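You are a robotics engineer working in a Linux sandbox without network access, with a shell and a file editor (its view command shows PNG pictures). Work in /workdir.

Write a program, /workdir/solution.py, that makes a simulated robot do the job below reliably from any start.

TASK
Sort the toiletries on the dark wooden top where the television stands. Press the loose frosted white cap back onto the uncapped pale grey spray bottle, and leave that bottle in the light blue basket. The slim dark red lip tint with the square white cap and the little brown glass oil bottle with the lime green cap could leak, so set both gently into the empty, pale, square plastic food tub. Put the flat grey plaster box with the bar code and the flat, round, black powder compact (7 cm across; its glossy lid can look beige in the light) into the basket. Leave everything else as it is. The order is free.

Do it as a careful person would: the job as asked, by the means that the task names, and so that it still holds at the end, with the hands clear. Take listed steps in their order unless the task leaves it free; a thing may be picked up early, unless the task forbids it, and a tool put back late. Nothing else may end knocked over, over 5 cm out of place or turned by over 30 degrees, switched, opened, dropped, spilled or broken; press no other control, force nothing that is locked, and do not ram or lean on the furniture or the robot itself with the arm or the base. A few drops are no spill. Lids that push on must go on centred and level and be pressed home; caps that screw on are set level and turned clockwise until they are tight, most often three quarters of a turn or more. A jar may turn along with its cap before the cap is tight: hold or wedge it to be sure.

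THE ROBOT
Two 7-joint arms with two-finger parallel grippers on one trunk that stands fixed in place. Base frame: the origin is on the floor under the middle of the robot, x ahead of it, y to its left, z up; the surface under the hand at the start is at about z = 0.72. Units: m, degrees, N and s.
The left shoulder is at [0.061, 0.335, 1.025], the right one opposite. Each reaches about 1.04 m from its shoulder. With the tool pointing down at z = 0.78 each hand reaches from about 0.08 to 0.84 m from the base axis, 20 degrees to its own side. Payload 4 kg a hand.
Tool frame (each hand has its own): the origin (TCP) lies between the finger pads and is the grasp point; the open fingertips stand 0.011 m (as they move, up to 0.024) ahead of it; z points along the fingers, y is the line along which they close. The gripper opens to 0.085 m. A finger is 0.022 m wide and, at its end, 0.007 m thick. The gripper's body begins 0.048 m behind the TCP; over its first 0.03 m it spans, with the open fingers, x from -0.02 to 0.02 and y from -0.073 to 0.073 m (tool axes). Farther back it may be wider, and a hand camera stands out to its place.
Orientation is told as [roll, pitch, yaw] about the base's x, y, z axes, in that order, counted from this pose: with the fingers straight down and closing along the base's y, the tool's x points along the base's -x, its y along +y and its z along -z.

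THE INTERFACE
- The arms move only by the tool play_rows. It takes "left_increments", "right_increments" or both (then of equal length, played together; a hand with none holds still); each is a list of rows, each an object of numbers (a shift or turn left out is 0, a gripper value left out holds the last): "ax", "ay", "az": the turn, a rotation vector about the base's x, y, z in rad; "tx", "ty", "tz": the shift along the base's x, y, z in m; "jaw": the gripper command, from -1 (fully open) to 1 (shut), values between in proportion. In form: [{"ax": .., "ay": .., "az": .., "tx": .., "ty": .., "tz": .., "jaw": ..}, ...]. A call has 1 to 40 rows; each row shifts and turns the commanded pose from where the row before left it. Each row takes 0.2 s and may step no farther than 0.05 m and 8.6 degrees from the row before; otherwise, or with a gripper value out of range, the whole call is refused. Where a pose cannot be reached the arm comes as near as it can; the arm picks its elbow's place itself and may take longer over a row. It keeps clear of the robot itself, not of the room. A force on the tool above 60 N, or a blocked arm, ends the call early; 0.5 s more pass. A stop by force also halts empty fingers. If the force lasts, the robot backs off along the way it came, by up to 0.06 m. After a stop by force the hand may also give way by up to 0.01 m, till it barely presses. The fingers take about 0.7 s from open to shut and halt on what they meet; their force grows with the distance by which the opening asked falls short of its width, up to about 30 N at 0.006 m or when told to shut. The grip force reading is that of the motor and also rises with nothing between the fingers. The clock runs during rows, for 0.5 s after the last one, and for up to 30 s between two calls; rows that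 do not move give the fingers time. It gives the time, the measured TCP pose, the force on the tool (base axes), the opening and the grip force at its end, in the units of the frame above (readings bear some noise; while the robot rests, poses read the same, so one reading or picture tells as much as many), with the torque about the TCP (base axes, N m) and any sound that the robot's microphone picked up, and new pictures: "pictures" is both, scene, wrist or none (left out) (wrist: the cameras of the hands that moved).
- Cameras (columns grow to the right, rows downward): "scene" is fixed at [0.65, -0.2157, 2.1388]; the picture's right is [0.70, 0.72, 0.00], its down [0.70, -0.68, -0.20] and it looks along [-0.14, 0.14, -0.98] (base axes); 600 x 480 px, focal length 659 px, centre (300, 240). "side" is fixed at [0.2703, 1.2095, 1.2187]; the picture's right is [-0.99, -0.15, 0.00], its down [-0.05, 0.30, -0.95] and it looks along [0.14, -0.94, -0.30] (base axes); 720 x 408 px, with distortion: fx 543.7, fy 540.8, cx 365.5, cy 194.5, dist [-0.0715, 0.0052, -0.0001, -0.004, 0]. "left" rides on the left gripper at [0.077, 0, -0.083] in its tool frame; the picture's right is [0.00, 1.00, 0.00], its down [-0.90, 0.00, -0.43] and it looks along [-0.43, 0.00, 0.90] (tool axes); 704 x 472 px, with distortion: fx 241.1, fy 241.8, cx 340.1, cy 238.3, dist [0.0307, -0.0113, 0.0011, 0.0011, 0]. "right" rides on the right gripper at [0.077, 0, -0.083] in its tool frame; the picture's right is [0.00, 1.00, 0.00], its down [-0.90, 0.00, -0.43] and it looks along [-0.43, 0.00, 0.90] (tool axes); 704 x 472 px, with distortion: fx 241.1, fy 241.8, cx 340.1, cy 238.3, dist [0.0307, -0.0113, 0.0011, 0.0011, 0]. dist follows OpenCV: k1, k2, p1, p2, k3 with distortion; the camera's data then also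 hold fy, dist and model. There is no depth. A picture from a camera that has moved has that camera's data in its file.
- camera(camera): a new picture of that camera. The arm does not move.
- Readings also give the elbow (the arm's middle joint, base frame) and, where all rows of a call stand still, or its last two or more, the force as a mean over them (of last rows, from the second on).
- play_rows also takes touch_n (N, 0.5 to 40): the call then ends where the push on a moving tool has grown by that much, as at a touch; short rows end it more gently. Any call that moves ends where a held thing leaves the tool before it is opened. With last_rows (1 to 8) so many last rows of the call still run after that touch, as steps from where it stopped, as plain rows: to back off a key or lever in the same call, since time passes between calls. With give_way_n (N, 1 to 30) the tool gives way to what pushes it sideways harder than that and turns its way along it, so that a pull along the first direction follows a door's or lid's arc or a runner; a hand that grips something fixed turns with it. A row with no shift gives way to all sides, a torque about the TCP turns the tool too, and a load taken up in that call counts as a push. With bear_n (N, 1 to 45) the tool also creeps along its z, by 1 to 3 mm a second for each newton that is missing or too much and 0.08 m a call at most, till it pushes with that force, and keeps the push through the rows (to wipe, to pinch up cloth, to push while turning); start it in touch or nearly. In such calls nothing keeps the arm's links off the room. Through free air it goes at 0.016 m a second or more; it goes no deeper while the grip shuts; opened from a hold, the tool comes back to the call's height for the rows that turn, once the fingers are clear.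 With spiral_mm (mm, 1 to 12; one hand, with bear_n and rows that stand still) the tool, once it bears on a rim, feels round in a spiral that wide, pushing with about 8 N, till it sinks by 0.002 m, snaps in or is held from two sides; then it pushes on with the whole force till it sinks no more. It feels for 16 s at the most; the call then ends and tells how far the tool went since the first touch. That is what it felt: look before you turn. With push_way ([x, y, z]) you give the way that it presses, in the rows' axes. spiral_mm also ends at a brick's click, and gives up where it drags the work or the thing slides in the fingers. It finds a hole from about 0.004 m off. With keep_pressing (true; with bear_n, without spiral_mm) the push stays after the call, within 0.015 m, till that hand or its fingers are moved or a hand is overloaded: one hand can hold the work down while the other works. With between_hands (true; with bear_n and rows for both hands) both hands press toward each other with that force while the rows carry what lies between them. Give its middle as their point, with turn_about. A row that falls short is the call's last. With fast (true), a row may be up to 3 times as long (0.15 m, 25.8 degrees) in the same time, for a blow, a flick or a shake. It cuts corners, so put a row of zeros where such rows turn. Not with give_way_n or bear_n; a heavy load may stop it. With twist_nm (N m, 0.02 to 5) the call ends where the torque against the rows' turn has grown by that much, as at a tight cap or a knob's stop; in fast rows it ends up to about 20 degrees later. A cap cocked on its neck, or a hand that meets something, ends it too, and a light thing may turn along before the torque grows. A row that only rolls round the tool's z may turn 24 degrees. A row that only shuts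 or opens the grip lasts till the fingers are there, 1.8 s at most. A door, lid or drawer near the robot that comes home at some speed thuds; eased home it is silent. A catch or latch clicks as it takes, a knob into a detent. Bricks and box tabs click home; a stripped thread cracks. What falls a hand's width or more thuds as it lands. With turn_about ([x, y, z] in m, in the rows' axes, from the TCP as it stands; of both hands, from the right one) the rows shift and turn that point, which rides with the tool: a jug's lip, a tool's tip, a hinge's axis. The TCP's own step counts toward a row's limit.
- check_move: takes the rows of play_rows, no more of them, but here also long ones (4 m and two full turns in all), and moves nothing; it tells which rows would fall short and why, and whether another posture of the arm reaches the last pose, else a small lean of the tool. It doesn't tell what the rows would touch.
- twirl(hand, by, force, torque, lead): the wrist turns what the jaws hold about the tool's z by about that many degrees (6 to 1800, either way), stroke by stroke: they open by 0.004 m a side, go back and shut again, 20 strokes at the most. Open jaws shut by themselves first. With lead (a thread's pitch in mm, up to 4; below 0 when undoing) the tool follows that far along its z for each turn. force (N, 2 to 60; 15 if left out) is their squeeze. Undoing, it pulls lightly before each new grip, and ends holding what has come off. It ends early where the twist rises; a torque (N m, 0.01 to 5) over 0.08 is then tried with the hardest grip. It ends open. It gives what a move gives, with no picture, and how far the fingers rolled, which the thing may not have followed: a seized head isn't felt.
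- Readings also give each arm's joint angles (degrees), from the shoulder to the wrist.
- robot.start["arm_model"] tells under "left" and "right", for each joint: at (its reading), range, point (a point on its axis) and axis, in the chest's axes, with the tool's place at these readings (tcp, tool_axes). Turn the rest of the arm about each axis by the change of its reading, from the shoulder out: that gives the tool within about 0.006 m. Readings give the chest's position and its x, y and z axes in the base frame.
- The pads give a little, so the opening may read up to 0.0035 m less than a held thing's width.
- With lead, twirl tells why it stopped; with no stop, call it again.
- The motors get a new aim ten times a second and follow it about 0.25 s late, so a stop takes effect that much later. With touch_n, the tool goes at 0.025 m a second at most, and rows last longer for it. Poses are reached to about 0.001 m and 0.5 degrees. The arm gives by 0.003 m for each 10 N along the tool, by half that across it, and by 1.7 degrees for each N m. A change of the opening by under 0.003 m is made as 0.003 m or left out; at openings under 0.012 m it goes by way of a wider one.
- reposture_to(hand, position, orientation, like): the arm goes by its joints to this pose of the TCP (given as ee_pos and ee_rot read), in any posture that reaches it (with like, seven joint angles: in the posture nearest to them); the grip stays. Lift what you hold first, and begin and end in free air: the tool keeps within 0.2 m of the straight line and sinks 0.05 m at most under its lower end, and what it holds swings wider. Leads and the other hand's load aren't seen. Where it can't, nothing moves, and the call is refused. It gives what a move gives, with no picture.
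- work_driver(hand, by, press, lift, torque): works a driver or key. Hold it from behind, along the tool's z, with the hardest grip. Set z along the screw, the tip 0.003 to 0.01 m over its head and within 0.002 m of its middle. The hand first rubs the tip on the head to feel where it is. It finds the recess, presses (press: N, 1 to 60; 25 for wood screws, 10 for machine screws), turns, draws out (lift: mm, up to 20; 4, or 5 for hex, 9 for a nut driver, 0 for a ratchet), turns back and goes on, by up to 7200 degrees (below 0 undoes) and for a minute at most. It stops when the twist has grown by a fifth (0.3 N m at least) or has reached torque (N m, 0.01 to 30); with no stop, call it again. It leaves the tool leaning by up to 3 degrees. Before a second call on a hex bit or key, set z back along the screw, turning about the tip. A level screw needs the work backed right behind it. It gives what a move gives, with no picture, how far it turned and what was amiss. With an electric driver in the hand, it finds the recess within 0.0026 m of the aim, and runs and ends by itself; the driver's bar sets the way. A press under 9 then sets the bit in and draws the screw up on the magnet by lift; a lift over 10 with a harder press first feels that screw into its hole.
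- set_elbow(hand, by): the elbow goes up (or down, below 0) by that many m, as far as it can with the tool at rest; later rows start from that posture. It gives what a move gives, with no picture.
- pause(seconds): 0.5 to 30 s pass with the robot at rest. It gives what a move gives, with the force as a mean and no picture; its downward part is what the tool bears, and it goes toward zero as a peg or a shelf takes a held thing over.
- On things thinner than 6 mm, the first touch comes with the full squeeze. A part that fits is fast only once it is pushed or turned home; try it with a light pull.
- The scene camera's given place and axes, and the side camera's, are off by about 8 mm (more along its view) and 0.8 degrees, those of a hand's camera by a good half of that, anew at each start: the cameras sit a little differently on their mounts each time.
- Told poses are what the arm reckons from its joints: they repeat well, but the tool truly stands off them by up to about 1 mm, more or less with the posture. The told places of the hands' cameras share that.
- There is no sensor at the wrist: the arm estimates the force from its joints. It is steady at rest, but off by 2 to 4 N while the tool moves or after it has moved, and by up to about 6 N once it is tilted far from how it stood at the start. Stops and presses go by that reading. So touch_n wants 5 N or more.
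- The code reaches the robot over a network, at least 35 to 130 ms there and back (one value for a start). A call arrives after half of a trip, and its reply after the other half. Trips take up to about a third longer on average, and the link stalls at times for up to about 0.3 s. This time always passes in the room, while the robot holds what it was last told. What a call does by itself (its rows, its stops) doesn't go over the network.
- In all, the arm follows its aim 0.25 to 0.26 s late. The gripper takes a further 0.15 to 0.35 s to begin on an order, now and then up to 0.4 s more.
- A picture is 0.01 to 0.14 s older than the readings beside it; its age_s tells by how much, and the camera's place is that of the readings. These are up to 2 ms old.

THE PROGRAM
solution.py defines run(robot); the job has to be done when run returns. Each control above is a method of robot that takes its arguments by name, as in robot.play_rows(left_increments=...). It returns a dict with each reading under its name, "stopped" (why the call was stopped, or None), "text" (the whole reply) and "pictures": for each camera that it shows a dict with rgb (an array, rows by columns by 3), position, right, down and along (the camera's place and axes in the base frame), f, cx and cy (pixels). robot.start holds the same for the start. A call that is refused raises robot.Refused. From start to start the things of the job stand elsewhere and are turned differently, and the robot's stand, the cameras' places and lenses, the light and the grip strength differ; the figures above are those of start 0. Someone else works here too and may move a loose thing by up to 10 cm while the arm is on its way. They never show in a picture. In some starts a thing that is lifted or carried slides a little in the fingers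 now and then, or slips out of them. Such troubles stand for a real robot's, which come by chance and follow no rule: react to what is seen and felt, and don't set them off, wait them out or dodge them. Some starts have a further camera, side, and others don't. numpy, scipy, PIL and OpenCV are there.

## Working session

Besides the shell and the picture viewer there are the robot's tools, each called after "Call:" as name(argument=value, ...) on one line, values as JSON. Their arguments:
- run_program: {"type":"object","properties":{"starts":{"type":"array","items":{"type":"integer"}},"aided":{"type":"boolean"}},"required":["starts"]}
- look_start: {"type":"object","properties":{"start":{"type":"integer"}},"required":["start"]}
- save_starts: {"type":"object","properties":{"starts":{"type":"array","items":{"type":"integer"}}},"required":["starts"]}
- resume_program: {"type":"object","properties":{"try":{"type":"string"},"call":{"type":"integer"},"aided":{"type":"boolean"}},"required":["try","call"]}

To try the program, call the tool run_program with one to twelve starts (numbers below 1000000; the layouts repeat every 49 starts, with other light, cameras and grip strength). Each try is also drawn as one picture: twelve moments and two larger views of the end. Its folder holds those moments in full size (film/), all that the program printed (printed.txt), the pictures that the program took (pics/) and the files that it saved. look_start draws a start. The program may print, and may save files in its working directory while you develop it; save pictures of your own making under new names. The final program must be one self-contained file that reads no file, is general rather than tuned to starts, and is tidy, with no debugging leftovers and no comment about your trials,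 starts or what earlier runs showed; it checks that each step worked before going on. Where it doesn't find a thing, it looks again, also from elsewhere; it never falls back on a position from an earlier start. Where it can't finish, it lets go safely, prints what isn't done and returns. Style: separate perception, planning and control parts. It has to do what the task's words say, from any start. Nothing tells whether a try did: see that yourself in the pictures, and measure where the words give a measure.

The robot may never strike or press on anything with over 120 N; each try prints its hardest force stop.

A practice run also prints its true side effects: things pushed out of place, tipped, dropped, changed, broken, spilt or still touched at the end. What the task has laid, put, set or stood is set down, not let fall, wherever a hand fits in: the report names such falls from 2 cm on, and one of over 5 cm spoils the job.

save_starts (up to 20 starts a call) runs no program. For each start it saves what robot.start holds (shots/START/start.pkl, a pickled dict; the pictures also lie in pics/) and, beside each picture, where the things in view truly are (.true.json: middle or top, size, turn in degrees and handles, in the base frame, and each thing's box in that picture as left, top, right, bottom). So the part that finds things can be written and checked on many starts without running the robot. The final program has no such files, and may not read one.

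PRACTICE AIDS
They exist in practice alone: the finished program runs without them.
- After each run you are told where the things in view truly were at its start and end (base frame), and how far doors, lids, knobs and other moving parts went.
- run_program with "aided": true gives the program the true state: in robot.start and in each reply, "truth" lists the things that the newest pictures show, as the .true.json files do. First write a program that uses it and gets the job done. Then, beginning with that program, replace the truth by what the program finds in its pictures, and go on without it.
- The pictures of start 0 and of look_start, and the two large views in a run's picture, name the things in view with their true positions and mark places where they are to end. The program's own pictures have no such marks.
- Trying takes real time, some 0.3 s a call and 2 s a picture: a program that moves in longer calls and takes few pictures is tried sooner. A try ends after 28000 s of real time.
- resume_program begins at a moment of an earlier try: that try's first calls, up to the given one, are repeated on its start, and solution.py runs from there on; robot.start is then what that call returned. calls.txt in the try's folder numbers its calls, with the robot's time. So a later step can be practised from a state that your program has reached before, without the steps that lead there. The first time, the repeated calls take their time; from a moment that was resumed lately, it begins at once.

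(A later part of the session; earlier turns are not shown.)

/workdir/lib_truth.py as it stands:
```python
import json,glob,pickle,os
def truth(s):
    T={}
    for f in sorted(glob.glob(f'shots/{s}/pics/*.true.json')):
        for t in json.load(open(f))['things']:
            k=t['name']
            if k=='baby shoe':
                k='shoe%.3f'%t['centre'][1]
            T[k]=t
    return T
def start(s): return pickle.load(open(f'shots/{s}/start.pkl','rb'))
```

```bash
cd /workdir && cat src/c_planning.py src/d_control.py
```

```text
# ======================================================================================
# Planning: reach, clearance and paths
# ======================================================================================

SHOULDERS = {"left": np.array([0.06, 0.33, 1.025]), "right": np.array([0.06, -0.33, 1.025])}
UPPER_ARM, FOREARM, WRIST_TO_TCP = 0.4208, 0.3143, 0.3095
HEADINGS = np.arange(0.0, 360.0, 10.0)
PATH_STEP, PATH_TURN = 0.01, 2.0


def tool_axes(heading, lean):
    """Fingers down with the camera toward `heading`, then the tips swung that way by `lean`."""
    heading, lean = np.broadcast_arrays(heading, np.radians(lean))
    ahead, cos, sin = way(heading), np.cos(lean)[..., None], np.sin(lean)[..., None]
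    x, z = cos * ahead + sin * UP, sin * ahead - cos * UP
    return np.stack([x, np.cross(z, x), z], -1)


def posture(side, tool):
    """With the elbow up: the wrist's distance from the shoulder, its three angles and the elbow."""
    fingers = tool.R[..., 2]
    to_wrist = tool.p - WRIST_TO_TCP * fingers - SHOULDERS[side]
    reach, out = np.linalg.norm(to_wrist, axis=-1), unit(to_wrist)
    hinge = unit(np.cross(UP, out))
    cos = np.clip((UPPER_ARM ** 2 + reach ** 2 - FOREARM ** 2) / (2 * UPPER_ARM * reach), -1, 1)[..., None]
    elbow = UPPER_ARM * (cos * out + np.sqrt(1 - cos ** 2) * np.cross(out, hinge))
    forearm = unit(to_wrist - elbow)
    wrist_hinge = unit(np.cross(forearm, fingers))
    bend = np.degrees(np.arccos(np.clip(np.sum(forearm * fingers, -1), -1, 1)))
    return (reach, signed_angle(hinge, wrist_hinge, forearm), bend,
            signed_angle(-wrist_hinge, tool.R[..., 1], fingers), elbow + SHOULDERS[side])


def strain(side, tool):
    """About 0 in an easy posture, growing toward the joints' ends, infinite beyond them."""
    reach, twist, bend, roll, _ = posture(side, tool)
    twist, roll = np.abs(twist), np.abs(roll)
    cost = (ramp(reach, 0.64, 0.72) ** 2 + 2 * ramp(reach, 0.42, 0.3) ** 2 + 2 * ramp(bend, 45, 15) ** 2
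            + ramp(bend, 85, 110) ** 2 + ramp(twist, 20, 75) ** 2 + 2 * ramp(roll, 80, 160) ** 2)
    possible = (reach > 0.3) & (reach < 0.722) & (bend > 15) & (bend < 110) & (twist < 75) & (roll < 160)
    return np.where(possible, cost, np.inf)


@lru_cache(None)
def hand_balls(opening):
    """Centres and radii of balls, in the tool frame, that stand for the hand and its camera."""
    balls = []
    for half, corners in hand_links(opening):
        for a, b in zip(corners, corners[1:] + corners[:1]):
            n = int(np.ceil(np.hypot(a[0] - b[0], a[1] - b[1]) / 0.011))
            balls += [(x, *c, 0.0) for c in np.linspace(a, b, n, endpoint=False) for x in (-half, 0, half)]
    balls += [(0.0, 0.0, z, 0.047) for z in np.arange(-0.115, -0.34, -0.035)]
    balls += [(0.082, 0.0, -0.095, 0.032), (0.05, 0.0, -0.125, 0.03), (0.065, 0.0, -0.175, 0.04)]
    return np.array(balls)[:, :3], np.array(balls)[:, 3]


def load_points(thing):
    """Points round the foot of a thing, in its own frame."""
    return np.vstack([outline(*thing.footprint, 0.008)[0], np.zeros(3)])


def outside(thing, local):
    """How far points, given in a thing's frame, lie outside its footprint."""
    length, width, corner = thing.footprint
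    x, y = np.abs(local[..., 0]) - length / 2 + corner, np.abs(local[..., 1]) - width / 2 + corner
    return np.hypot(np.maximum(x, 0), np.maximum(y, 0)) + np.minimum(np.maximum(x, y), 0) - corner


def distance_to(thing, pose, points):
    """Signed distance to a thing and the space under it; of a container, only the wall counts."""
    local = (points - pose.p) @ pose.R
    across, above = outside(thing, local), local[..., 2] - thing.height
    if thing.rim:
        across = np.maximum(across, WALL_SLOPE * np.minimum(above, 0) - thing.rim - across)
    return np.hypot(np.maximum(across, 0), np.maximum(above, 0)) + np.minimum(np.maximum(across, above), 0)


class Room:
    """What is known of the room: the top's edge, the things of the job and the relief of the rest.

    Until there is a relief, only the space high above the front of the top counts as free.
    """

    def __init__(self, edge):
        self.edge = edge
        self.things = {}
        self.grid = self.relief = self.distances = None

    def depth(self, points):
        return (points - self.edge.p) @ self.edge.R[:, 0]

    def along(self, points):
        return (points - self.edge.p) @ self.edge.R[:, 1]

    def strip(self, middle, span, depth, cell):
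        """A grid from just before the edge to this depth, and `span` to both sides of `middle`."""
        corner = Pose(np.array([-0.045, middle - span, 0.0]), np.eye(3))
        return Grid(self.edge @ corner, (round((depth + 0.045) / cell), round(2 * span / cell)), cell)

    def set_relief(self, grid, relief, wall):
        """Keep the relief without the things of the job, which may move, and with the wall."""
        places = grid.places(TOP)
        relief = np.where(self.depth(places) > -0.02, relief, TOP)
        for thing, pose in self.things.items():
            across = outside(thing, (places - pose.p) @ pose.R)
            own = (across < 0.008) & (relief < pose.p[2] + thing.height + 0.012)
            relief[own & (across > -thing.rim - 0.009) if thing.rim else own] = TOP
        relief[np.arange(grid.shape[0])[:, None] >= wall] = np.inf
        levels = TOP + grid.cell * np.arange(64)
        solid = (relief[..., None] > levels - grid.cell / 2) & (relief[..., None] > TOP + 0.0075)
        distances = ndimage.distance_transform_edt(~solid) - ndimage.distance_transform_edt(solid)
        self.grid, self.relief = grid, relief
        self.distances = (grid.cell * (distances - 0.5 * np.sign(distances))).astype(np.float32)

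    def surface(self, points):
        """The height of whatever lies under these points, the containers aside."""
        heights = ndimage.map_coordinates(self.relief, np.moveaxis(self.grid.index(points), -1, 0),
                                          order=0, mode="nearest")
        for thing, pose in self.things.items():
            if not thing.rim:
                top = pose.p + thing.height * pose.R[:, 2]
                covered = outside(thing, (points - top) * [1, 1, 0] @ about_z(pose.yaw)) < 0.004
                heights = np.where(covered, np.maximum(heights, top[2]), heights)
        return heights

    def gaps(self, points, ignore=()):
        """The distance of each point from everything but the bare top."""
        if self.distances is None:
            return np.minimum(0.2 - self.depth(points), points[..., 2] - TOP - 0.14)
        cells = [*np.moveaxis(self.grid.index(points), -1, 0), (points[..., 2] - TOP) / self.grid.cell]
        gaps = ndimage.map_coordinates(self.distances, cells, order=1, mode="nearest")
        flat = points.reshape(-1, 3)
        low, high = flat.min(0), flat.max(0)
        for thing, pose in self.things.items():
            near = np.linalg.norm(np.clip(pose.p, low, high) - pose.p) < thing.height + thing.footprint[0] / 2 + 0.04
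            if near and thing not in ignore:
                gaps = np.minimum(gaps, distance_to(thing, pose, points))
        return gaps

    def hand_gaps(self, tools, opening, ignore=()):
        """The least distance of the fingers, and of the rest of the hand, from the room."""
        centres, radii = hand_balls(round(opening, 3))
        points = tools.apply(centres)
        gaps = self.gaps(points, ignore) - radii
        gaps[points[..., 2] - radii < TOP + 0.001] = -1.0
        fingers = centres[:, 2] > -0.035
        return gaps[..., fingers].min(-1), gaps[..., ~fingers].min(-1)

    def crowding(self, tools, opening, ignore=()):
        """0 where the hand has plenty of room, growing as it gets tight, infinite where it would touch."""
        fingers, body = self.hand_gaps(tools, opening, ignore)
        cost = 3 * ramp(fingers, 0.014, 0.0) ** 2 + 4 * ramp(body, 0.025, 0.0) ** 2
        return np.where((fingers > 0.0005) & (body > 0.003), cost, np.inf)


def cheapest(costs, extra, limit=np.inf):
    """The index and total of the least cost + extra(indices), asking `extra` as seldom as can be."""
    order, best = np.argsort(costs), None
    for i in range(0, len(order), 48):
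        batch = order[i:i + 48][costs[order[i:i + 48]] < limit]
        if not len(batch):
            break
        totals = costs[batch] + extra(batch)
        if totals.min() < limit:
            best, limit = batch[totals.argmin()], totals.min()
    return best, limit


def straight(side, start, end, roll=None):
    """Poses in small steps from start to end, turning the way that keeps the wrist in its range."""
    swing_axis = np.cross(start.R[:, 2], end.R[:, 2])
    swing = unit(swing_axis) * np.arctan2(np.linalg.norm(swing_axis), start.R[:, 2] @ end.R[:, 2])
    turn = signed_angle(Rotation.from_rotvec(swing).apply(start.R[:, 1]), end.R[:, 1], end.R[:, 2])
    if roll is None:
        roll = posture(side, start)[3]
    if abs(turn) > 5:
        turn += 360 * np.round((posture(side, end)[3] - roll - turn) / 360)
    n = int(max(1, np.ceil(np.linalg.norm(end.p - start.p) / PATH_STEP),
                np.ceil(np.hypot(turn, np.degrees(np.linalg.norm(swing))) / PATH_TURN)))
    part = np.arange(1, n + 1)[:, None] / n
    turns = Rotation.from_rotvec(part * swing) * Rotation.from_rotvec(part * start.R[:, 2] * np.radians(turn))
    return Pose(start.p + part * (end.p - start.p), turns.as_matrix() @ start.R)


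def taut(heights):
    """The lowest curve over these heights that has no dips."""
    hull = [0]
    for i in range(1, len(heights)):
        while len(hull) > 1 and ((heights[hull[-1]] - heights[hull[-2]]) * (i - hull[-2])
                                 <= (heights[i] - heights[hull[-2]]) * (hull[-1] - hull[-2])):
            hull.pop()
        hull.append(i)
    return np.interp(np.arange(len(heights)), hull, heights[hull])


def plan_path(room, side, start, end, opening, roll=None, hold=None, margin=0.02):
    """Legs from start to end: straight up, across as low as is safe, and straight down."""
    line = straight(side, start, end, roll)
    line = Pose(np.vstack([start.p, line.p]), np.concatenate([start.R[None], line.R]))
    ignore = (hold.thing,) if hold else ()

    def clearance(tools):
        gap = np.minimum(*room.hand_gaps(tools, opening, ignore))
        if hold:
            foot = (tools @ hold.pose).apply(load_points(hold.thing))
            gap = np.minimum(gap, np.minimum(room.gaps(foot, ignore), foot[..., 2] - TOP).min(-1))
        return gap

    arch = np.sin(np.linspace(0, np.pi, len(line.p)))[:, None] ** 0.7 if len(line.p) > 2 else 0.0
    for bulge in (0.0, 0.03, 0.06, 0.1, 0.15):
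        base = line.shifted(-bulge * np.nan_to_num(arch) * room.edge.R[:, 0])
        low, high = np.zeros(len(base.p)), np.maximum(TOP + 0.33 - base.p[:, 2], 0)
        most = clearance(base.shifted(high[:, None] * UP))
        if most.min() < min(0.015, most[0], most[-1]) - 0.001:
            continue
        wanted = np.minimum(margin, most - 0.001)
        high[clearance(base) >= wanted] = 0.0
        for _ in range(6):
            half = (low + high) / 2
            clear = clearance(base.shifted(half[:, None] * UP)) >= wanted
            low, high = np.where(clear, low, half), np.where(clear, half, high)
        across = base.shifted((taut(ndimage.maximum_filter1d(high, 3) + base.p[:, 2]) - base.p[:, 2])[:, None] * UP)
        reach = posture(side, across)[0]
        if reach.min() > 0.26 and reach.max() < 0.732:
            return straight(side, start, across[0]), refined(across), straight(side, across[-1], end)
    raise Trouble(f"no free way for the {side} hand")


def refined(path):
    """The same path from its second pose on, with poses put in where its steps are long."""
    parts = [(path.p[i - 1] + (path.p[i] - path.p[i - 1]) * k / n, path.R[i])
             for i in range(1, len(path.p))
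             for n in [max(1, int(np.ceil(np.linalg.norm(path.p[i] - path.p[i - 1]) / 0.012)))]
             for k in range(1, n + 1)]
    return Pose(*map(np.array, zip(*parts)))


def plan_view(room, side, camera_place, target, heading, limit=3.0):
    """The tool pose that shows the target best from about this place; None if there is none."""
    headings, leans, pulls = (a.ravel() for a in np.meshgrid(HEADINGS, np.arange(5.0, 56, 8), [0, 0.04, 0.08, 0.12]))
    axes = tool_axes(headings, leans)
    places = camera_place + pulls[:, None] * unit((SHOULDERS[side] - camera_place) * [1, 1, 0])
    tools = Pose(places - axes @ CAMERA_MOUNT.p, axes)
    seen = (tools @ CAMERA_MOUNT).inverse().apply(target[None])[:, 0]
    across, down = seen[:, 0] / seen[:, 2], seen[:, 1] / seen[:, 2]
    costs = (strain(side, tools) + 15 * pulls + 2 * across ** 2 + 4 * (down + 0.15) ** 2
             + 0.8 * (1 - way(headings) @ way(heading)))
    costs[(np.abs(across) > 0.8) | (down > 0.25) | (down < -0.7)] = np.inf
    best, _ = cheapest(costs, lambda i: np.where(np.minimum(*room.hand_gaps(tools[i], FULL_OPENING)) > 0.02,
                                                 0.0, np.inf), limit)
    return None if best is None else tools[best]


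def plan_survey_view(room, side, along, number):
    """One of a row of viewing poses that zigzags along the edge."""
    depth = (0.04, 0.13)[number % 2]
    place, target = room.edge.apply(np.array([[depth, along, TOP + 0.31], [0.11 + depth / 2, along, TOP]]))
    return plan_view(room, side, place, target, room.edge.yaw + (-35, 0, 35)[number % 3])


def gap_to_line(points, a, b):
    part = np.clip((points - a) @ (b - a) / ((b - a) @ (b - a)), 0, 1)
    return np.linalg.norm(points - a - part[..., None] * (b - a), axis=-1)


def plan_parking(room, side, now, keep_free):
    """A resting pose in front of the top, away from the other arm's way to these places."""
    other = HANDS[side == "left"]
    bearings, radii = (a.ravel() for a in np.meshgrid(np.arange(-60.0, 81, 10), [0.36, 0.42]))
    places = SHOULDERS[side] + radii[:, None] * way(bearings) + 0.04 * UP
    flat = np.array([1.0, 1.0, 0.0])
    gap = np.min([gap_to_line(places * flat, SHOULDERS[other] * flat, p * flat) for p in keep_free], 0)
    cost = (10 * ramp(gap, 0.32, 0.0) + 5 * ramp(room.depth(places), -0.05, 0.15)
            + np.linalg.norm(places - now.p, axis=1))
    i = cost.argmin()
    return Pose(places[i], tool_axes(bearings[i], 0.0))


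# ======================================================================================
# Planning: where to take hold, and where to put things
# ======================================================================================

@dataclass(frozen=True)
class Hold:
    """How a thing sits in the fingers."""
    thing: Thing
    width: float
    pose: Pose          # the thing's frame in the tool's

    @property
    def wide(self):
        return min(self.width + 2 * self.thing.play, FULL_OPENING)

    @property
    def tight(self):
        return self.width - self.thing.squeeze

    @property
    def loose(self):
        return self.width + 0.009

    def tool_at(self, thing_pose):
        return thing_pose @ self.pose.inverse()


@dataclass(frozen=True)
class Spots:
    """Places for the foot of a thing, each with its cost."""
    places: np.ndarray
    costs: np.ndarray


def holds_for(thing):
    """The ways to hold a standing thing from above, each with its cost."""
    sides = [(0.0, thing.footprint[1])]
    if thing.symmetry == 180:
        sides.append((90.0, thing.footprint[0]))
    leans = (0.0, 8.0, 16.0, 24.0, 31.0, 38.0, 45.0, -10.0, -20.0)
    for (heading, width), lean, (rank, height) in product(sides, leans, enumerate(thing.grips)):
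        axes = tool_axes(heading, lean)
        pad_end = np.array([-0.004 * np.clip(lean / 20, -1, 1), 0.0, fingertip(width)])
        yield Hold(thing, width, Pose(height * UP - axes @ pad_end, axes).inverse()), 0.35 * rank + (lean / 40) ** 2


def turned(places, yaws):
    """Upright poses for every pair of place and yaw."""
    axes = np.array([about_z(yaw) for yaw in yaws])
    return Pose(np.repeat(places, len(yaws), 0), np.tile(axes, (len(places), 1, 1)))


def working_strain(side, tools):
    return np.maximum(strain(side, tools), strain(side, tools.shifted(0.07 * UP)))


def plan_place(room, side, hold, spots, limit=np.inf):
    """The best pose to leave the held thing in, and its cost; no pose if there is none under the limit."""
    poses = turned(spots.places, HEADINGS)
    tools, ignore = hold.tool_at(poses), (hold.thing, BOTTLE) if hold.thing is CAP else (hold.thing,)

    def tightness(i):
        foot = poses[i].shifted(0.008 * UP).apply(load_points(hold.thing))
        fits = (room.gaps(foot, ignore).min(-1) > 0.002) | (hold.thing is CAP)
        return np.where(fits, room.crowding(tools[i], hold.loose, ignore), np.inf)

    best, cost = cheapest(np.repeat(spots.costs, len(HEADINGS)) + working_strain(side, tools), tightness, limit)
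    return (None if best is None else poses[best]), cost


def plan_grasp(room, thing, spots, sides):
    """The arm, the hold and the turned pose of the thing that suit both taking and placing it."""
    pose = room.things[thing]
    poses = turned(pose.p[None], HEADINGS if thing.round else pose.yaw + np.arange(0, 360, thing.symmetry))
    options = []
    for side, (hold, cost) in product(sides, holds_for(thing)):
        tools = hold.tool_at(poses)
        best, cost = cheapest(cost + working_strain(side, tools), lambda i: room.crowding(tools[i], hold.wide, (thing,)))
        if best is not None:
            options.append((cost, side, hold, poses[best]))
    choice, least = None, np.inf
    for cost, side, hold, pose in sorted(options, key=lambda option: option[0]):
        place, place_cost = plan_place(room, side, hold, spots, least - cost)
        if place is not None:
            choice, least = (side, hold, pose, place), cost + place_cost
    if choice is None:
        raise Trouble(f"no way to take and place the {thing.name}")
    return choice


def tub_spots(room, thing):
    """The four quarters of the tub's floor, those far from what stands there first."""
    places = room.things[TUB].apply(0.019 * way(np.arange(45.0, 360, 90)) + FLOOR * UP)
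    others = [room.things[t].p for t in (OIL, TINT) if t is not thing and t in room.things]
    return Spots(places, sum((10 * ramp(np.linalg.norm(places - p, axis=1), 0.034, 0.02) for p in others), np.zeros(4)))


def basket_spots(room, thing, leave_room):
    """Low places in the basket where a flat thing is well borne by what lies there."""
    basket, radius = room.things[BASKET], 0.034
    x, y = np.meshgrid(np.arange(-0.084, 0.085, 0.006), np.arange(-0.054, 0.055, 0.006))
    local = np.column_stack([x.ravel(), y.ravel(), np.zeros(x.size)])
    places = basket.apply(local[outside(BASKET, local) < -radius - BASKET.rim - 0.008])
    disc = np.vstack([r * way(np.arange(0.0, 360, 0.17 / r)) for r in np.arange(radius, 0.002, -0.003)])
    heights = room.surface(places[:, None] + disc)
    places[:, 2] = np.maximum(heights.max(1), TOP + FLOOR)
    unborne = np.mean(heights < places[:, 2:] - 0.035, axis=1)
    sticks_out = ramp(places[:, 2] + thing.height - TOP - BASKET.height, -0.005, 0.015)
    costs = 40 * (places[:, 2] - TOP) + 3 * unborne + 10 * ramp(unborne, 0.4, 0.6) + 10 * sticks_out
    if leave_room:
        apart = np.linalg.norm((places[:, None] - places)[..., :2], axis=-1) > 2 * radius
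        costs = costs + np.where(apart, costs, costs.min() + 5).min(1)
    order = np.argsort(costs)[:60]
    return Spots(places[order], costs[order] - costs.min())


def plan_press(room, sides, top):
    """The arm and pose in which shut fingertips rest on this point from above."""
    headings, leans = (a.ravel() for a in np.meshgrid(HEADINGS, [0.0, 6.0, 12.0]))
    axes = tool_axes(headings, leans)
    tools = Pose(top - fingertip(0.0) * axes[..., 2], axes)
    options = [(cheapest(working_strain(side, tools) + leans / 3,
                         lambda i: room.crowding(tools[i], 0.0, (CAP, BOTTLE))), side) for side in sides]
    (best, _), side = min(options, key=lambda option: option[0][1])
    if best is None:
        raise Trouble("no way to press the cap")
    return side, tools[best]


# ======================================================================================
# Control
# ======================================================================================

def jaw_command(opening):
    return float(np.clip(1 - 2 * opening / FULL_OPENING, -1, 1))


def rows_along(start, path, stride):
    """Rows for play_rows that lead from `start` through every stride-th pose of the path."""
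    count = len(path.p)
    rows, last = [], start
    for i in np.round(np.linspace(0, count, int(np.ceil(count / stride)) + 1)[1:]).astype(int) - 1:
        turn = Rotation.from_matrix(path.R[i] @ last.R.T).as_rotvec()
        rows.append(dict(zip(("tx", "ty", "tz", "ax", "ay", "az"), map(float, (*(path.p[i] - last.p), *turn)))))
        last = path[i]
    return rows


class Arm:
    """One arm: its latest readings and its moves."""

    def __init__(self, robot, side):
        self.robot, self.side = robot, side
        self.reply = robot.start

    def read(self, name):
        return self.reply[f"{self.side}_{name}"]

    @property
    def pose(self):
        turn = Rotation.from_euler("xyz", self.read("ee_rot"), degrees=True).as_matrix()
        return Pose(np.array(self.read("ee_pos"), float), turn @ FINGERS_DOWN)

    @property
    def opening(self):
        return self.read("opening")

    @property
    def roll(self):
        return self.read("joint angles")[6] * (1 if self.side == "left" else -1)

    def play(self, rows, **options):
        self.reply = self.robot.play_rows(**{f"{self.side}_increments": rows}, **options)
        return self.reply["stopped"]

    def reaches(self, rows):
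        return "fall short" not in self.robot.check_move(**{f"{self.side}_increments": rows})["text"]

    def follow(self, path, opening=None, stride=4):
        """Move through free air along the path."""
        rows = rows_along(self.pose, path, stride)
        if opening is not None:
            rows[0]["jaw"] = jaw_command(opening)
        for i in range(0, len(rows), 40):
            if not self.reaches(rows[i:i + 40]):
                raise Trouble(f"the {self.side} arm cannot follow the path")
            if self.play(rows[i:i + 40]):
                raise Trouble(f"the {self.side} arm was stopped: {self.reply['stopped']}")

    def picture(self):
        picture = self.robot.camera(camera=self.side)["pictures"][self.side]
        return View(self.side, picture, self.opening)
```

```bash
cd /workdir && cat dev/util.py dev/collect.py dev/plan_test.py dev/det_test.py
```

```text
import sys; sys.path.insert(0,'/workdir')
from sol_dev import *
from lib_truth import *
from dev.mont import mont
def start_views(st):
    return [View(c,p,st.get(c+'_opening')) for c,p in st['pictures'].items()]
def world(T):
    b=T['plastic basket']; R=about_z(b['yaw']+103.); return Pose(np.array([*b['centre'][:2],0])-R@[0.46,-0.117,0],R)
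import glob,pickle,os,time,json
from dev.cam import load
NAMES={BASKET.name:'plastic basket',TUB.name:'food box',BOTTLE.name:'face mist bottle',CAP.name:'face mist bottle cap',TINT.name:'lip tint',OIL.name:'hair oil bottle',PLASTERS.name:'plaster box',COMPACT.name:'powder compact'}
ALL=[BASKET,TUB,BOTTLE,CAP,TINT,OIL,PLASTERS,COMPACT]
def survey(d,calib=True):
    s=int(d.split('start')[1])%49
    V=[View(f.split('_')[-1][:-4],load(f),0.085) for f in sorted(glob.glob(d+'/pics/*.png')) if f.endswith(('left.png','right.png')) and '/000_' not in f]
    c=d+'/calib.pkl'
    if calib:
        if not os.path.exists(c):
            E={h:find_mount_error([v for v in V if v.camera==h]) for h in HANDS}
            pickle.dump({h:(e.p,e.R) for h,e in E.items() if e},open(c,'wb'))
        E=pickle.load(open(c,'rb'))
        for v in V:
            if v.camera in E: v.remount(Pose(*E[v.camera]))
    T=truth(s); W=world(T)
    P={}
    for t in ALL:
        k=NAMES[t.name]
        if k in T: P[t.name]=Pose(np.array([*T[k]['centre'][:2],TOP+0.003*(t in(BOTTLE,TINT))]),about_z(float(T[k]['yaw'])))
        else: P[t.name]=W@Pose(np.array([0.52,-0.29,TOP]),np.eye(3)) if t is CAP else None
    return V,P,W
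def room_of(d):
    V,P,W=survey(d); e=find_front_edge(V); m=find_blue_patch(V,e); room=Room(e)
    room.things={t:P[t.name] for t in ALL if P[t.name]}
    g=room.strip(m,0.7,0.38,0.003); c=d+'/relief.npy'
    if not os.path.exists(c): np.save(c,find_relief(V,g))
    wall=find_wall(V,g); room.set_relief(g,np.load(c),wall)
    return room,V,W,wall


import pickle
def run(robot):
    st=robot.start
    arms={s:Arm(robot,s) for s in HANDS}
    V=[View(c,p,st.get(c+'_opening')) for c,p in st['pictures'].items() if c!='side']
    edge=find_front_edge(V); mid=find_blue_patch(V,edge); room=Room(edge)
    survey=plan_survey(room,mid)
    log={'edge':(edge.p,edge.R),'truth':{}}
    def go(A,end,**k): A.follow(straight(A.side,A.pose,end,A.roll),**k)
    for A in arms.values():
        back=max(0,room.depth(A.pose.p)-0.03)
        if back>0: go(A,A.pose.shifted(-back*edge.R[:,0]))
    for side in ('right','left'):
        A=arms[side]; O=arms[HANDS[side=='left']]
        tools=[t for s,t in survey if s==side]
        if not tools: continue
        go(O,plan_parking(room,O.side,O.pose,[t.p for t in tools]))
        if np.linalg.norm(tools[0].p-A.pose.p)>np.linalg.norm(tools[-1].p-A.pose.p): tools.reverse()
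        for t in tools:
            try: go(A,t)
            except Trouble as e: print(e); continue
            r=robot.camera(camera=side)
            for x in r['truth']: log['truth'].setdefault(x['name'],x)
            print(side[0],np.round(A.read('joint angles')[2:]).astype(int).tolist(),round(float(strain(side,t)),1),int(1000*(posture(side,t)[4][2]-A.read('elbow')[2])),end=';')
    pickle.dump(log,open('log.pkl','wb'))
from dev.util import *
for d in sys.argv[1:]:
    room,V,W,wall=room_of(d); g=room.grid; Wi=W.inverse()
    cols=np.nonzero(wall==wall.min())[0]; print(d,'wall',np.round(Wi.apply(g.place(wall.min(),cols[[0,-1]],0.))[:,:2],3).tolist())
    desc=lambda side,t:'h%4d l%3d s%.1f'%((Wi@t).yaw,round(np.degrees(np.arcsin(t.R[2,0]))),strain(side,t))
    for th in (CAP,OIL,TINT,COMPACT,PLASTERS):
        t=time.time()
        sp=Spots(room.things[BOTTLE].p[None]+CAP_SEAT*UP,np.zeros(1)) if th is CAP else tub_spots(room,th) if th in(OIL,TINT) else basket_spots(room,th,th is COMPACT)
        try: side,hold,pose,place=plan_grasp(room,th,sp,HANDS)
        except Trouble as e: print(e); continue
        a,b=hold.tool_at(pose),hold.tool_at(place); t1=time.time()-t
        try: legs=plan_path(room,side,a,b.shifted(0.02*UP),hold.width,hold=hold); top=max(l.p[:,2].max() for l in legs)-a.p[2]
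        except Trouble as e: top=-1
        print('  %-14s %s w%d z%.3f'%(th.name,side[0],hold.width*1000,a.p[2]),desc(side,a),np.round(np.array(room.hand_gaps(a,hold.wide,(th,)))*1000).astype(int),'->',desc(side,b),np.round(np.array(room.hand_gaps(b,hold.loose,(th,BOTTLE)))*1000).astype(int),np.round((Wi@place).p,3),'lift %.3f t %.1f %.1f'%(top,t1,time.time()-t-t1))
        room.things[th]=place
from dev.util import *
for d in sys.argv[1:]:
    t=time.time(); V,P,W=survey(d); e=find_front_edge(V); m=find_blue_patch(V,e); ew=W.inverse()@e
    g=Grid(e@Pose(np.array([-0.045,m-0.7,0]),np.eye(3)),(230,930),0.0015)
    print(d,'edge',np.round(ew.apply(np.array([[0,m,0]]))[0],3),round(ew.yaw,1))
    for th in ALL:
        t=time.time(); S=sightings(th,V,g,P[th.name].p[2] if P[th.name] else TOP)
        print('  %-15s'%th.name,' | '.join('%s %.2f %.2f'%(np.round((s.pose.p-P[th.name].p)[:2]*1000).astype(int),s.support,s.likeness) for s in S),' t%.1f'%(time.time()-t))
```

```bash
cd /workdir && cat dev/t1.py dev/base1.py dev/mont.py dev/cam.py lib_truth.py; cat runs/012_start0/printed.txt | head -80; ls runs/012_start0/pics | head -50
```

```text
def T(r,n):
    for t in r['truth']:
        if t['name']==n: return t
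def run(robot):
    st=dict(robot.start); L,Rr=Arm(robot,'left',st),Arm(robot,'right',st)
    s0=robot.start
    tub=np.array(T(s0,'food box')['centre']); oil=np.array(T(s0,'hair oil bottle')['centre']); lip=np.array(T(s0,'lip tint cap')['centre']); pl=T(s0,'plaster box')
    print(T(s0,'food box'))
    Rr.go([0.35,-0.4,1.05],tool(-60,0))
    L.go([0.45,0.2,0.95],tool(100,0),w=0.04)
    L.go([*oil[:2],0.85],pictures='wrist')
    L.go([*oil[:2],0.785],step=0.015,touch_n=8,pictures='wrist')
    r=L.grip(0.0,pictures='wrist')
    r=L.go([*oil[:2],0.86],step=0.02,pictures='wrist'); tr(r,'hair oil bottle')
    t=tub[:2]+[0.017,0.0]
    r=L.go([*t,0.86],step=0.03,pictures='wrist'); tr(r,'hair oil bottle')
    L.go([*t,0.797],step=0.02)
    r=L.go([*t,0.782],step=0.002,touch_n=5,pictures='wrist'); tr(r,'hair oil bottle','food box')
    L.grip(0.03); r=L.go([*t,0.86],step=0.02,pictures='wrist'); tr(r,'hair oil bottle','food box')
    L.go([*t,0.92])
    L.go([*lip[:2],0.92],tool(115,0),w=0.034,pictures='wrist')
    L.go([*lip[:2],0.87],step=0.02,pictures='wrist')
    r=L.go([*lip[:2],0.832],step=0.01,touch_n=6,pictures='wrist')
    r=L.grip(0.0,pictures='wrist'); tr(r,'lip tint','lip tint cap')
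    r=L.go([*lip[:2],0.96],step=0.015,pictures='wrist'); tr(r,'lip tint','lip tint cap')
    t=tub[:2]-[0.017,0.0]
    r=L.go([*t,0.96],tool(0,0),step=0.03,pictures='wrist'); tr(r,'lip tint','lip tint cap')
    L.go([*t,0.842],step=0.02)
    r=L.go([*t,0.825],step=0.002,touch_n=5,pictures='wrist'); tr(r,'lip tint','lip tint cap','food box')
    L.grip(0.034); r=L.go([*t,0.92],step=0.02,pictures='wrist'); tr(r,'lip tint','lip tint cap','hair oil bottle','food box')
    L.go([0.42,0.2,0.95],tool(77,0),w=0.085,pictures='wrist')
    c=np.array(T(st,'powder compact')['centre'])
    L.go([*c[:2],0.85],tool(115,0),pictures='wrist')
    r=L.go([*c[:2],0.7395],step=0.015,touch_n=8,pictures='wrist')
    r=L.grip(0.0,pictures='wrist'); tr(r,'powder compact')
    r=L.go([*c[:2],0.88],step=0.02,pictures='wrist'); tr(r,'powder compact')
    t=np.array([0.495,-0.07])
    r=L.go([*t,0.88],tool(167,0),step=0.03,pictures='wrist'); tr(r,'powder compact')
    r=L.go([*t,0.79],step=0.004,touch_n=5,pictures='wrist'); tr(r,'powder compact','baby shoe','plastic basket')
    r=L.grip(0.078,pictures='wrist'); tr(r,'powder compact')
    r=L.go([*t,0.92],step=0.015,pictures='wrist'); tr(r,'powder compact','baby shoe','plastic basket')
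    L.go([0.35,0.33,1.0],tool(60,0))
    c=np.array(pl['centre']); print(pl)
    Rr.go([*c[:2],0.85],tool(pl['yaw'],0),w=0.065,pictures='wrist')
    r=Rr.go([*c[:2],0.744],step=0.015,touch_n=8,pictures='wrist')
    r=Rr.grip(0.043,pictures='wrist'); tr(r,'plaster box')
    r=Rr.go([*c[:2],0.90],step=0.02,pictures='wrist'); tr(r,'plaster box')
    t=np.array([0.485,-0.137])
    r=Rr.go([*t,0.90],tool(-150,0),step=0.03,pictures='wrist'); tr(r,'plaster box')
    r=Rr.go([*t,0.90],tool(-193,0),step=0.03,pictures='wrist'); tr(r,'plaster box')
    r=Rr.go([*t,0.79],step=0.004,touch_n=5,pictures='wrist'); tr(r,'plaster box','baby shoe','plastic basket')
    r=Rr.grip(0.057,pictures='wrist'); tr(r,'plaster box')
    r=Rr.go([*t,0.95],step=0.015,pictures='wrist'); tr(r,'plaster box','powder compact','baby shoe','plastic basket')
import numpy as np, time, pickle
from scipy.spatial.transform import Rotation as Rot
DOWN=np.diag([-1.,1,-1])
def axes_of(rpy): return Rot.from_euler('xyz',rpy,degrees=True).as_matrix()@DOWN
def rpy_of(R): return Rot.from_matrix(R@DOWN).as_euler('xyz',degrees=True)
def tool(heading,lean=0.):
    h,t=np.radians(heading),np.radians(lean)
    x=np.array([np.cos(t)*np.cos(h),np.cos(t)*np.sin(h),np.sin(t)]); z=np.array([np.sin(t)*np.cos(h),np.sin(t)*np.sin(h),-np.cos(t)])
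    return np.c_[x,np.cross(z,x),z]
def unit(v): return v/np.linalg.norm(v,axis=-1,keepdims=True)
def sang(a,b,ax): return np.degrees(np.arctan2(np.sum(np.cross(a,b)*ax,-1),np.sum(a*b,-1)))
def jaw(w): return float(np.clip(1-2*w/0.085,-1,1))
def tr(r,*names):
    for t in r.get('truth',[]):
        if any(t['name']==n for n in names): print('   T',t['name'],t['centre'],t.get('yaw'),t.get('tilt'),t.get('foot_top_z'),t.get('now',''))
def extra(r):
    x=[l for l in r['text'].split('\n') if not l.startswith(('left_','right_','chest','time','left joints','right joints'))]
    if x: print('   X',x)
class Arm:
    def __init__(s,robot,h,st):
        s.r=robot; s.h=h; s.st=st; s.sync()
        m=robot.start.get('arm_model',{}).get(h)
        s.S=np.array([0.06,0.33 if h=='left' else -0.33,1.0248]); s.sign=1 if h=='left' else -1
    def sync(s): s.cp,s.cR=s.p,s.R
    @property
    def p(s): return np.array(s.st[s.h+'_ee_pos'])
    @property
    def R(s): return axes_of(s.st[s.h+'_ee_rot'])
    @property
    def q(s): return s.st[s.h+'_joint angles']
    def posture(s,p,R):
        z=R[:,2]; d=p-0.3095*z-s.S; r=np.linalg.norm(d); u=d/r
        a=unit(np.cross([0,0,1.],u)); up=np.cross(u,a)
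        c=np.clip((0.4208**2+r*r-0.3143**2)/(2*0.4208*r),-1,1)
        e=0.4208*(c*u+np.sqrt(1-c*c)*up); f=unit(d-e); b=unit(np.cross(f,z))
        return r,sang(a,b,f),np.degrees(np.arccos(f@z)),sang(-b,R[:,1],z)
    def rows(s,p,R,step,astep=8):
        za,zb=s.cR[:,2],R[:,2]; ax=np.cross(za,zb); n=np.linalg.norm(ax)
        sw=ax/n*np.arctan2(n,za@zb) if n>1e-9 else np.zeros(3)
        tw=sang(Rot.from_rotvec(sw).apply(s.cR[:,1]),R[:,1],zb)
        want=s.posture(p,R)[3]-s.sign*s.q[6]
        if abs(tw)>1 : tw+=360*np.round((want-tw)/360)
        d=p-s.cp
        n=int(max(1,np.ceil(np.linalg.norm(d)/step),np.ceil(np.hypot(tw,np.degrees(np.linalg.norm(sw)))/astep)))
        Rs=[Rot.from_rotvec(sw*k/n)*Rot.from_rotvec(za*np.radians(tw)*k/n) for k in range(n+1)]
        return [dict(zip(['tx','ty','tz','ax','ay','az'],map(float,np.r_[d/n,(Rs[k+1]*Rs[k].inv()).as_rotvec()]))) for k in range(n)]
    def play(s,rows,**k):
        r=s.r.play_rows(**{s.h+'_increments':rows},**k); s.st.update(r); extra(r)
        return r
    def show(s,tag): print(s.h[0],tag,'->',s.p,s.st[s.h+'_ee_rot'],np.round(s.q).astype(int),'F',s.st[s.h+'_ft_force'],'o',s.st[s.h+'_opening'],s.st[s.h+'_finger_force'],'t',s.st['time_s'])
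    def go(s,p,R=None,step=0.04,w=None,rest=0,**k):
        p=np.array(p,float); R=s.cR if R is None else R
        rows=s.rows(p,R,step)+[{}]*rest
        if w is not None: rows[0]['jaw']=jaw(w)
        while len(rows)>40: s.play(rows[:40]); rows=rows[40:]
        r=s.play(rows,**k)
        s.cp,s.cR=p,R
        s.show('go %s'%np.round(p,4))
        if r['stopped']: s.sync()
        elif np.linalg.norm(s.p-p)>0.005: print('SHORT'); raise SystemExit
        return r
    def grip(s,w,**k):
        r=s.play([{'jaw':jaw(w)}],**k); s.show('grip %.3f'%w); return r
import sys,cv2,numpy as np
def mont(files,out,cols=2,crop=None,s=1.0,label=True):
    ims=[]
    for f in files:
        im=cv2.imread(f) if isinstance(f,str) else f.copy()
        if crop: im=im[crop[1]:crop[3],crop[0]:crop[2]]
        if s!=1: im=cv2.resize(im,None,fx=s,fy=s,interpolation=cv2.INTER_CUBIC if s>1 else cv2.INTER_AREA)
        im=np.ascontiguousarray(im)
        if label and isinstance(f,str): cv2.putText(im,f.replace('runs/','').replace('/pics','')[-34:],(2,12),0,0.45,(0,255,255),1)
        ims.append(im)
    H=max(i.shape[0] for i in ims); W=max(i.shape[1] for i in ims)
    ims=[cv2.copyMakeBorder(i,0,H-i.shape[0],0,W-i.shape[1],cv2.BORDER_CONSTANT) for i in ims]
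    while len(ims)%cols: ims.append(np.zeros_like(ims[0]))
    cv2.imwrite(out,np.vstack([np.hstack(ims[i:i+cols]) for i in range(0,len(ims),cols)]))
import json,cv2,numpy as np
def load(png):
    d=json.load(open(png[:-4]+'.json')); d['rgb']=cv2.imread(png)[:,:,::-1].copy(); return d
def project(d,P):
    P=np.asarray(P,float); Q=(P-d['position'])@np.array([d['right'],d['down'],d['along']]).T
    x,y=Q[...,0]/Q[...,2],Q[...,1]/Q[...,2]
    k1,k2,p1,p2,k3=d.get('dist',[0]*5); r=x*x+y*y; s=1+r*(k1+r*(k2+r*k3))
    return np.stack([d['f']*(x*s+2*p1*x*y+p2*(r+2*x*x))+d['cx'],d.get('fy',d['f'])*(y*s+p1*(r+2*y*y)+2*p2*x*y)+d['cy']],-1)
def plane(d,o,u,v,n,res):
    a=(np.arange(n)-n/2)*res
    P=np.array(o)+a[None,:,None]*np.array(u)+a[:,None,None]*np.array(v)
    m=project(d,P).astype(np.float32)
    return cv2.remap(d['rgb'][:,:,::-1].copy(),m[...,0],m[...,1],cv2.INTER_CUBIC)
import json,glob,pickle,os
def truth(s):
    T={}
    for f in sorted(glob.glob(f'shots/{s}/pics/*.true.json')):
        for t in json.load(open(f))['things']:
            k=t['name']
            if k=='baby shoe':
                k='shoe%.3f'%t['centre'][1]
            T[k]=t
    return T
def start(s): return pickle.load(open(f'shots/{s}/start.pkl','rb'))
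{'name': 'food box', 'centre': [0.574, 0.371, 0.745], 'size': [0.092, 0.092, 0.05], 'yaw': 168.0, 'tilt': 0, 'foot_top_z': [0.72, 0.77]}
r go [ 0.35 -0.4   1.05] -> [ 0.3487 -0.3999  1.0509] [-0.1, 0.0, 119.9] [-35   0 -20 106   0  74 -46] F [-0.3, -1.0, 0.4] o 0.0852 0.0 t 6.8
l go [0.45 0.2  0.95] -> [0.4514 0.1996 0.9507] [-0.1, -0.1, -79.9] [  38   21   27  102  -11   60 -107] F [2.3, 1.1, 0.5] o 0.0403 0.0 t 14.4
l go [0.56 0.12 0.85] -> [0.5616 0.12   0.8513] [0.0, -0.1, -80.1] [  36   43   23   82  -18   58 -108] F [1.2, 1.4, 0.3] o 0.0403 0.0 t 16.7
l go [0.56  0.12  0.785] -> [0.5617 0.1197 0.7862] [-0.1, -0.1, -80.1] [  35   49   21   85  -21   50 -106] F [1.5, 0.9, 1.5] o 0.0403 0.1 t 20.0
l grip 0.000 -> [0.5618 0.1197 0.7863] [-0.1, -0.1, -80.1] [  35   49   21   85  -21   50 -106] F [1.1, 1.1, 3.4] o 0.0204 29.9 t 22.1
l go [0.56 0.12 0.86] -> [0.5617 0.1198 0.861 ] [-0.1, -0.1, -80.1] [  36   43   23   82  -18   59 -108] F [1.1, -0.2, -1.1] o 0.0204 29.8 t 23.6
   T hair oil bottle [0.561, 0.12, 0.83] -90.0 2 [0.794, 0.865] 
l go [0.591 0.371 0.86 ] -> [0.5917 0.3711 0.8597] [-0.2, -0.3, -80.1] [  9  42  23  84 -18  58 -81] F [1.3, 0.4, -1.1] o 0.0204 29.9 t 25.9
   T hair oil bottle [0.591, 0.372, 0.829] -90.0 2 [0.793, 0.864] 
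l go [0.591 0.371 0.797] -> [0.5922 0.3711 0.7971] [-0.1, -0.1, -80.1] [  8  47  21  87 -20  50 -79] F [1.3, 0.9, -0.4] o 0.0204 29.9 t 27.4
   X ["stopped in row 7 (left hand): the force on the tool changed by as much as was asked; the commanded pose now lies on the row's line, as far along as the tool got"]
l go [0.591 0.371 0.782] -> [0.5921 0.3709 0.7891] [-0.1, -0.1, -80.1] [  8  48  21  87 -21  49 -79] F [1.0, 0.5, 2.9] o 0.0204 29.3 t 29.3
   T food box [0.574, 0.371, 0.745] 168.0 0 [0.72, 0.77] 
   T hair oil bottle [0.592, 0.371, 0.758] -90.0 2 [0.723, 0.794] 
l grip 0.030 -> [0.5921 0.3709 0.7891] [-0.1, -0.1, -80.1] [  8  48  21  87 -21  49 -79] F [1.1, 0.5, 2.5] o 0.0295 0.1 t 30.5
l go [0.591 0.371 0.86 ] -> [0.5907 0.3711 0.8601] [-0.1, -0.1, -80.1] [  9  42  23  84 -18  58 -81] F [2.2, 1.6, 0.0] o 0.0295 0.0 t 31.8
   T food box [0.574, 0.371, 0.745] 168.0 0 [0.72, 0.77] 
   T hair oil bottle [0.591, 0.371, 0.758] -90.0 0 [0.723, 0.793] 
l go [0.591 0.371 0.92 ] -> [0.591  0.3708 0.9208] [0.0, -0.1, -80.1] [ 10  37  25  80 -16  66 -83] F [2.4, 0.8, -0.7] o 0.0295 0.0 t 32.8
l go [ 0.433 -0.029  0.92 ] -> [ 0.4331 -0.0287  0.9208] [0.0, -0.1, -64.8] [  60   36   27   83  -17   65 -145] F [0.5, -0.4, -2.0] o 0.0336 0.1 t 36.4
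l go [ 0.433 -0.029  0.87 ] -> [ 0.4326 -0.0286  0.8698] [0.0, 0.0, -64.8] [  59   39   26   87  -19   58 -144] F [1.5, 0.9, 0.0] o 0.0336 0.1 t 37.7
l go [ 0.433 -0.029  0.832] -> [ 0.4324 -0.0298  0.832 ] [0.0, 0.0, -64.8] [  58   42   24   89  -20   53 -142] F [3.2, 1.0, 0.2] o 0.0336 0.1 t 40.6
l grip 0.000 -> [ 0.4324 -0.0291  0.8317] [0.0, 0.0, -64.8] [  58   42   24   90  -20   53 -142] F [1.6, 1.2, 0.1] o 0.018 30.4 t 41.8
   T lip tint [0.433, -0.029, 0.757] -65.0 0 [0.723, 0.791] 
   T lip tint cap [0.432, -0.029, 0.803] -65.0 1 [0.782, 0.824] 
l go [ 0.433 -0.029  0.96 ] -> [ 0.432  -0.0297  0.9604] [0.0, 0.0, -64.8] [  60   33   28   80  -16   71 -146] F [1.3, 0.6, -0.7] o 0.018 30.0 t 44.2
   T lip tint [0.432, -0.03, 0.886] -65.0 1 [0.852, 0.92] 
   T lip tint cap [0.432, -0.03, 0.932] -65.0 1 [0.911, 0.953] 
l go [0.557 0.371 0.96 ] -> [0.5568 0.3716 0.9592] [0.1, -0.1, -179.6] [-1 30  6 83 -3 68  7] F [1.7, 1.1, -2.6] o 0.018 29.9 t 47.9
   T lip tint [0.558, 0.371, 0.885] -180.0 1 [0.851, 0.919] 
   T lip tint cap [0.558, 0.371, 0.93] -180.0 1 [0.909, 0.952] 
l go [0.557 0.371 0.842] -> [0.5565 0.3712 0.8412] [-0.1, 0.1, -179.7] [-2 38  5 93 -4 49  8] F [1.2, 0.5, 0.4] o 0.018 29.8 t 49.7
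   X ["stopped in row 8 (left hand): the force on the tool changed by as much as was asked; the commanded pose now lies on the row's line, as far along as the tool got"]
l go [0.557 0.371 0.825] -> [0.5569 0.3715 0.8317] [-0.1, 0.2, -179.7] [-2 39  5 93 -4 48  8] F [1.7, 1.6, 1.1] o 0.018 29.4 t 52.0
   T lip tint [0.558, 0.371, 0.757] -180.0 0 [0.723, 0.791] 
   T food box [0.574, 0.371, 0.745] 168.0 0 [0.72, 0.77] 
   T lip tint cap [0.558, 0.371, 0.803] -180.0 1 [0.782, 0.824] 
l grip 0.034 -> [0.5569 0.3715 0.8317] [-0.1, 0.2, -179.7] [-2 39  5 93 -4 48  8] F [1.8, 1.6, 0.5] o 0.0341 0.0 t 53.2
l go [0.557 0.371 0.92 ] -> [0.557  0.3703 0.9203] [-0.1, 0.2, -179.7] [-1 32  5 87 -3 61  7] F [0.7, 3.0, 0.0] o 0.0341 0.0 t 54.8
   T lip tint [0.558, 0.37, 0.757] -180.0 0 [0.723, 0.791] 
   T food box [0.574, 0.371, 0.745] 168.0 0 [0.72, 0.77] 
   T hair oil bottle [0.591, 0.371, 0.758] -90.0 0 [0.723, 0.793] 
   T lip tint cap [0.558, 0.37, 0.803] -180.0 0 [0.782, 0.824] 
l go [0.42 0.2  0.95] -> [0.4199 0.1997 0.9502] [0.4, 0.0, -103.0] [ 35  16  20 107  -6  57 -90] F [1.4, 0.7, -1.3] o 0.0852 0.1 t 57.4
l go [0.475 0.087 0.85 ] -> [0.4758 0.0864 0.85  ] [0.3, 0.0, -64.9] [  46   37   25   96  -18   51 -129] F [2.3, 0.5, -0.4] o 0.0852 0.1 t 59.0
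l go [0.475  0.087  0.7395] -> [0.4752 0.0866 0.7394] [0.3, -0.1, -65.0] [  43   48   19  100  -25   36 -124] F [1.8, 1.1, 1.7] o 0.0852 0.1 t 64.0
l grip 0.000 -> [0.4753 0.0855 0.7436] [0.3, -0.2, -65.1] [  43   48   20  100  -24   36 -124] F [0.2, -0.5, 7.7] o 0.0 24.4 t 66.1
   T powder compact [0.444, 0.13, 0.726] -107.0 0 [0.72, 0.731] 
l go [0.475 0.087 0.88 ] -> [0.4749 0.0871 0.8807] [0.3, -0.2, -65.1] [  47   34   26   95  -18   55 -130] F [0.7, 1.0, 0.0] o 0.0 24.1 t 68.5
   T powder compact [0.444, 0.13, 0.726] -107.0 0 [0.72, 0.731] 
l go [ 0.495 -0.07   0.88 ] -> [ 0.4946 -0.0695  0.8802] [0.0, -0.3, -13.5] [ 21  55 -49  67  40  74 126] F [0.6, 2.2, 0.6] o 0.0 24.7 t 76.9
   T powder compact [0.444, 0.13, 0.726] -107.0 0 [0.72, 0.731] 
   X ["stopped in row 21 (left hand): the force on the tool changed by as much as was asked; the commanded pose now lies on the row's line, as far along as the tool got"]
l go [ 0.495 -0.07   0.79 ] -> [ 0.4942 -0.0709  0.8098] [0.0, -0.4, -13.4] [ 22  60 -46  71  43  66 123] F [2.4, -0.1, 3.9] o 0.0 20.2 t 81.7
   T powder compact [0.444, 0.13, 0.726] -107.0 0 [0.72, 0.731] 
   T plastic basket [0.46, -0.117, 0.774] -103.0 0 [0.72, 0.829] 
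   T baby shoe [0.491, -0.062, 0.772] None None None 
   T baby shoe [0.482, -0.12, 0.774] None None None 
l grip 0.078 -> [ 0.4942 -0.0707  0.8096] [-0.1, -0.3, -13.5] [ 22  60 -46  71  43  66 123] F [2.4, -0.3, 1.3] o 0.0787 0.9 t 83.9
   T powder compact [0.444, 0.13, 0.726] -107.0 0 [0.72, 0.731] 
l go [ 0.495 -0.07   0.92 ] -> [ 0.4954 -0.0687  0.919 ] [-0.1, -0.3, -13.1] [ 22  52 -50  64  38  79 128] F [0.3, 0.8, -0.5] o 0.0785 0.0 t 86.2
   T powder compact [0.444, 0.13, 0.726] -107.0 0 [0.72, 0.731] 
   T plastic basket [0.46, -0.117, 0.774] -103.0 0 [0.72, 0.829] 
   T baby shoe [0.491, -0.058, 0.774] None None None 
   T baby shoe [0.479, -0.131, 0.774] None None None 
l go [0.35 0.33 1.  ] -> [0.351  0.3317 0.9988] [0.2, 0.2, -119.6] [  0   1   0 115   0  64 -60] F [1.3, 0.6, 0.3] o 0.0785 0.1 t 93.2
{'name': 'plaster box', 'centre': [0.422, -0.412, 0.729], 'size': [0.06, 0.047, 0.018], 'yaw': -40.0, 'tilt': 0, 'foot_top_z': [0.72, 0.738]}
r go [ 0.422 -0.412  0.85 ] -> [ 0.4203 -0.4111  0.8509] [0.0, -0.2, 140.1] [-27  26 -19 116  13  39 -40] F [0.4, -0.9, 1.6] o 0.0653 0.0 t 95.0
   X ["stopped in row 8 (right hand): the force on the tool changed by as much as was asked; the commanded pose now lies on the row's line, as far along as the tool got"]
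r go [ 0.422 -0.412  0.744] -> [ 0.4214 -0.4117  0.7513] [-0.3, -0.1, 140.0] [-22  39 -12 121  20  22 -46] F [-0.3, -0.3, 4.2] o 0.0655 1.1 t 100.1
r grip 0.043 -> [ 0.4222 -0.4124  0.7531] [-0.4, 0.1, 140.0] [-22  39 -12 121  20  22 -46] F [0.7, 0.2, 7.4] o 0.0461 12.8 t 101.5
   T plaster box [0.422, -0.412, 0.729] -40.0 0 [0.72, 0.738] 
r go [ 0.422 -0.412  0.9  ] -> [ 0.4214 -0.4118  0.9004] [-0.2, 0.0, 140.0] [-29  21 -20 113   9  48 -37] F [-0.4, -0.5, 0.9] o 0.0461 11.8 t 103.9
   T plaster box [0.421, -0.412, 0.876] -40.0 0 [0.867, 0.885] 
r go [ 0.485 -0.137  0.9  ] -> [ 0.4847 -0.1378  0.8999] [0.2, 0.0, 30.0] [  28   30    6   96   -4   55 -170] F [0.2, -0.1, 0.5] o 0.0461 12.2 t 107.4
   T plaster box [0.484, -0.138, 0.875] -150.0 1 [0.866, 0.885] 
r go [ 0.485 -0.137  0.9  ] -> [ 0.4843 -0.1376  0.8997] [0.4, 0.1, -12.8] [-15  52 -73  94  51  74  99] F [-1.4, -0.8, 1.5] o 0.0461 12.3 t 116.0
   T plaster box [0.483, -0.137, 0.876] 167.0 1 [0.866, 0.885] 
   X ["stopped in row 20 (right hand): the force on the tool changed by as much as was asked; the commanded pose now lies on the row's line, as far along as the tool got"]
000_left.json
000_left.png
000_right.json
000_right.png
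000_scene.json
000_scene.png
000_side.json
000_side.png
005_left.json
005_left.png
006_left.json
006_left.png
008_left.json
008_left.png
009_left.json
009_left.png
010_left.json
010_left.png
013_left.json
013_left.png
015_left.json
015_left.png
018_left.json
018_left.png
019_left.json
019_left.png
021_left.json
021_left.png
022_left.json
022_left.png
023_left.json
023_left.png
025_left.json
025_left.png
028_left.json
028_left.png
030_left.json
030_left.png
032_left.json
032_left.png
033_left.json
033_left.png
034_left.json
034_left.png
036_left.json
036_left.png
037_left.json
037_left.png
038_left.json
038_left.png
```

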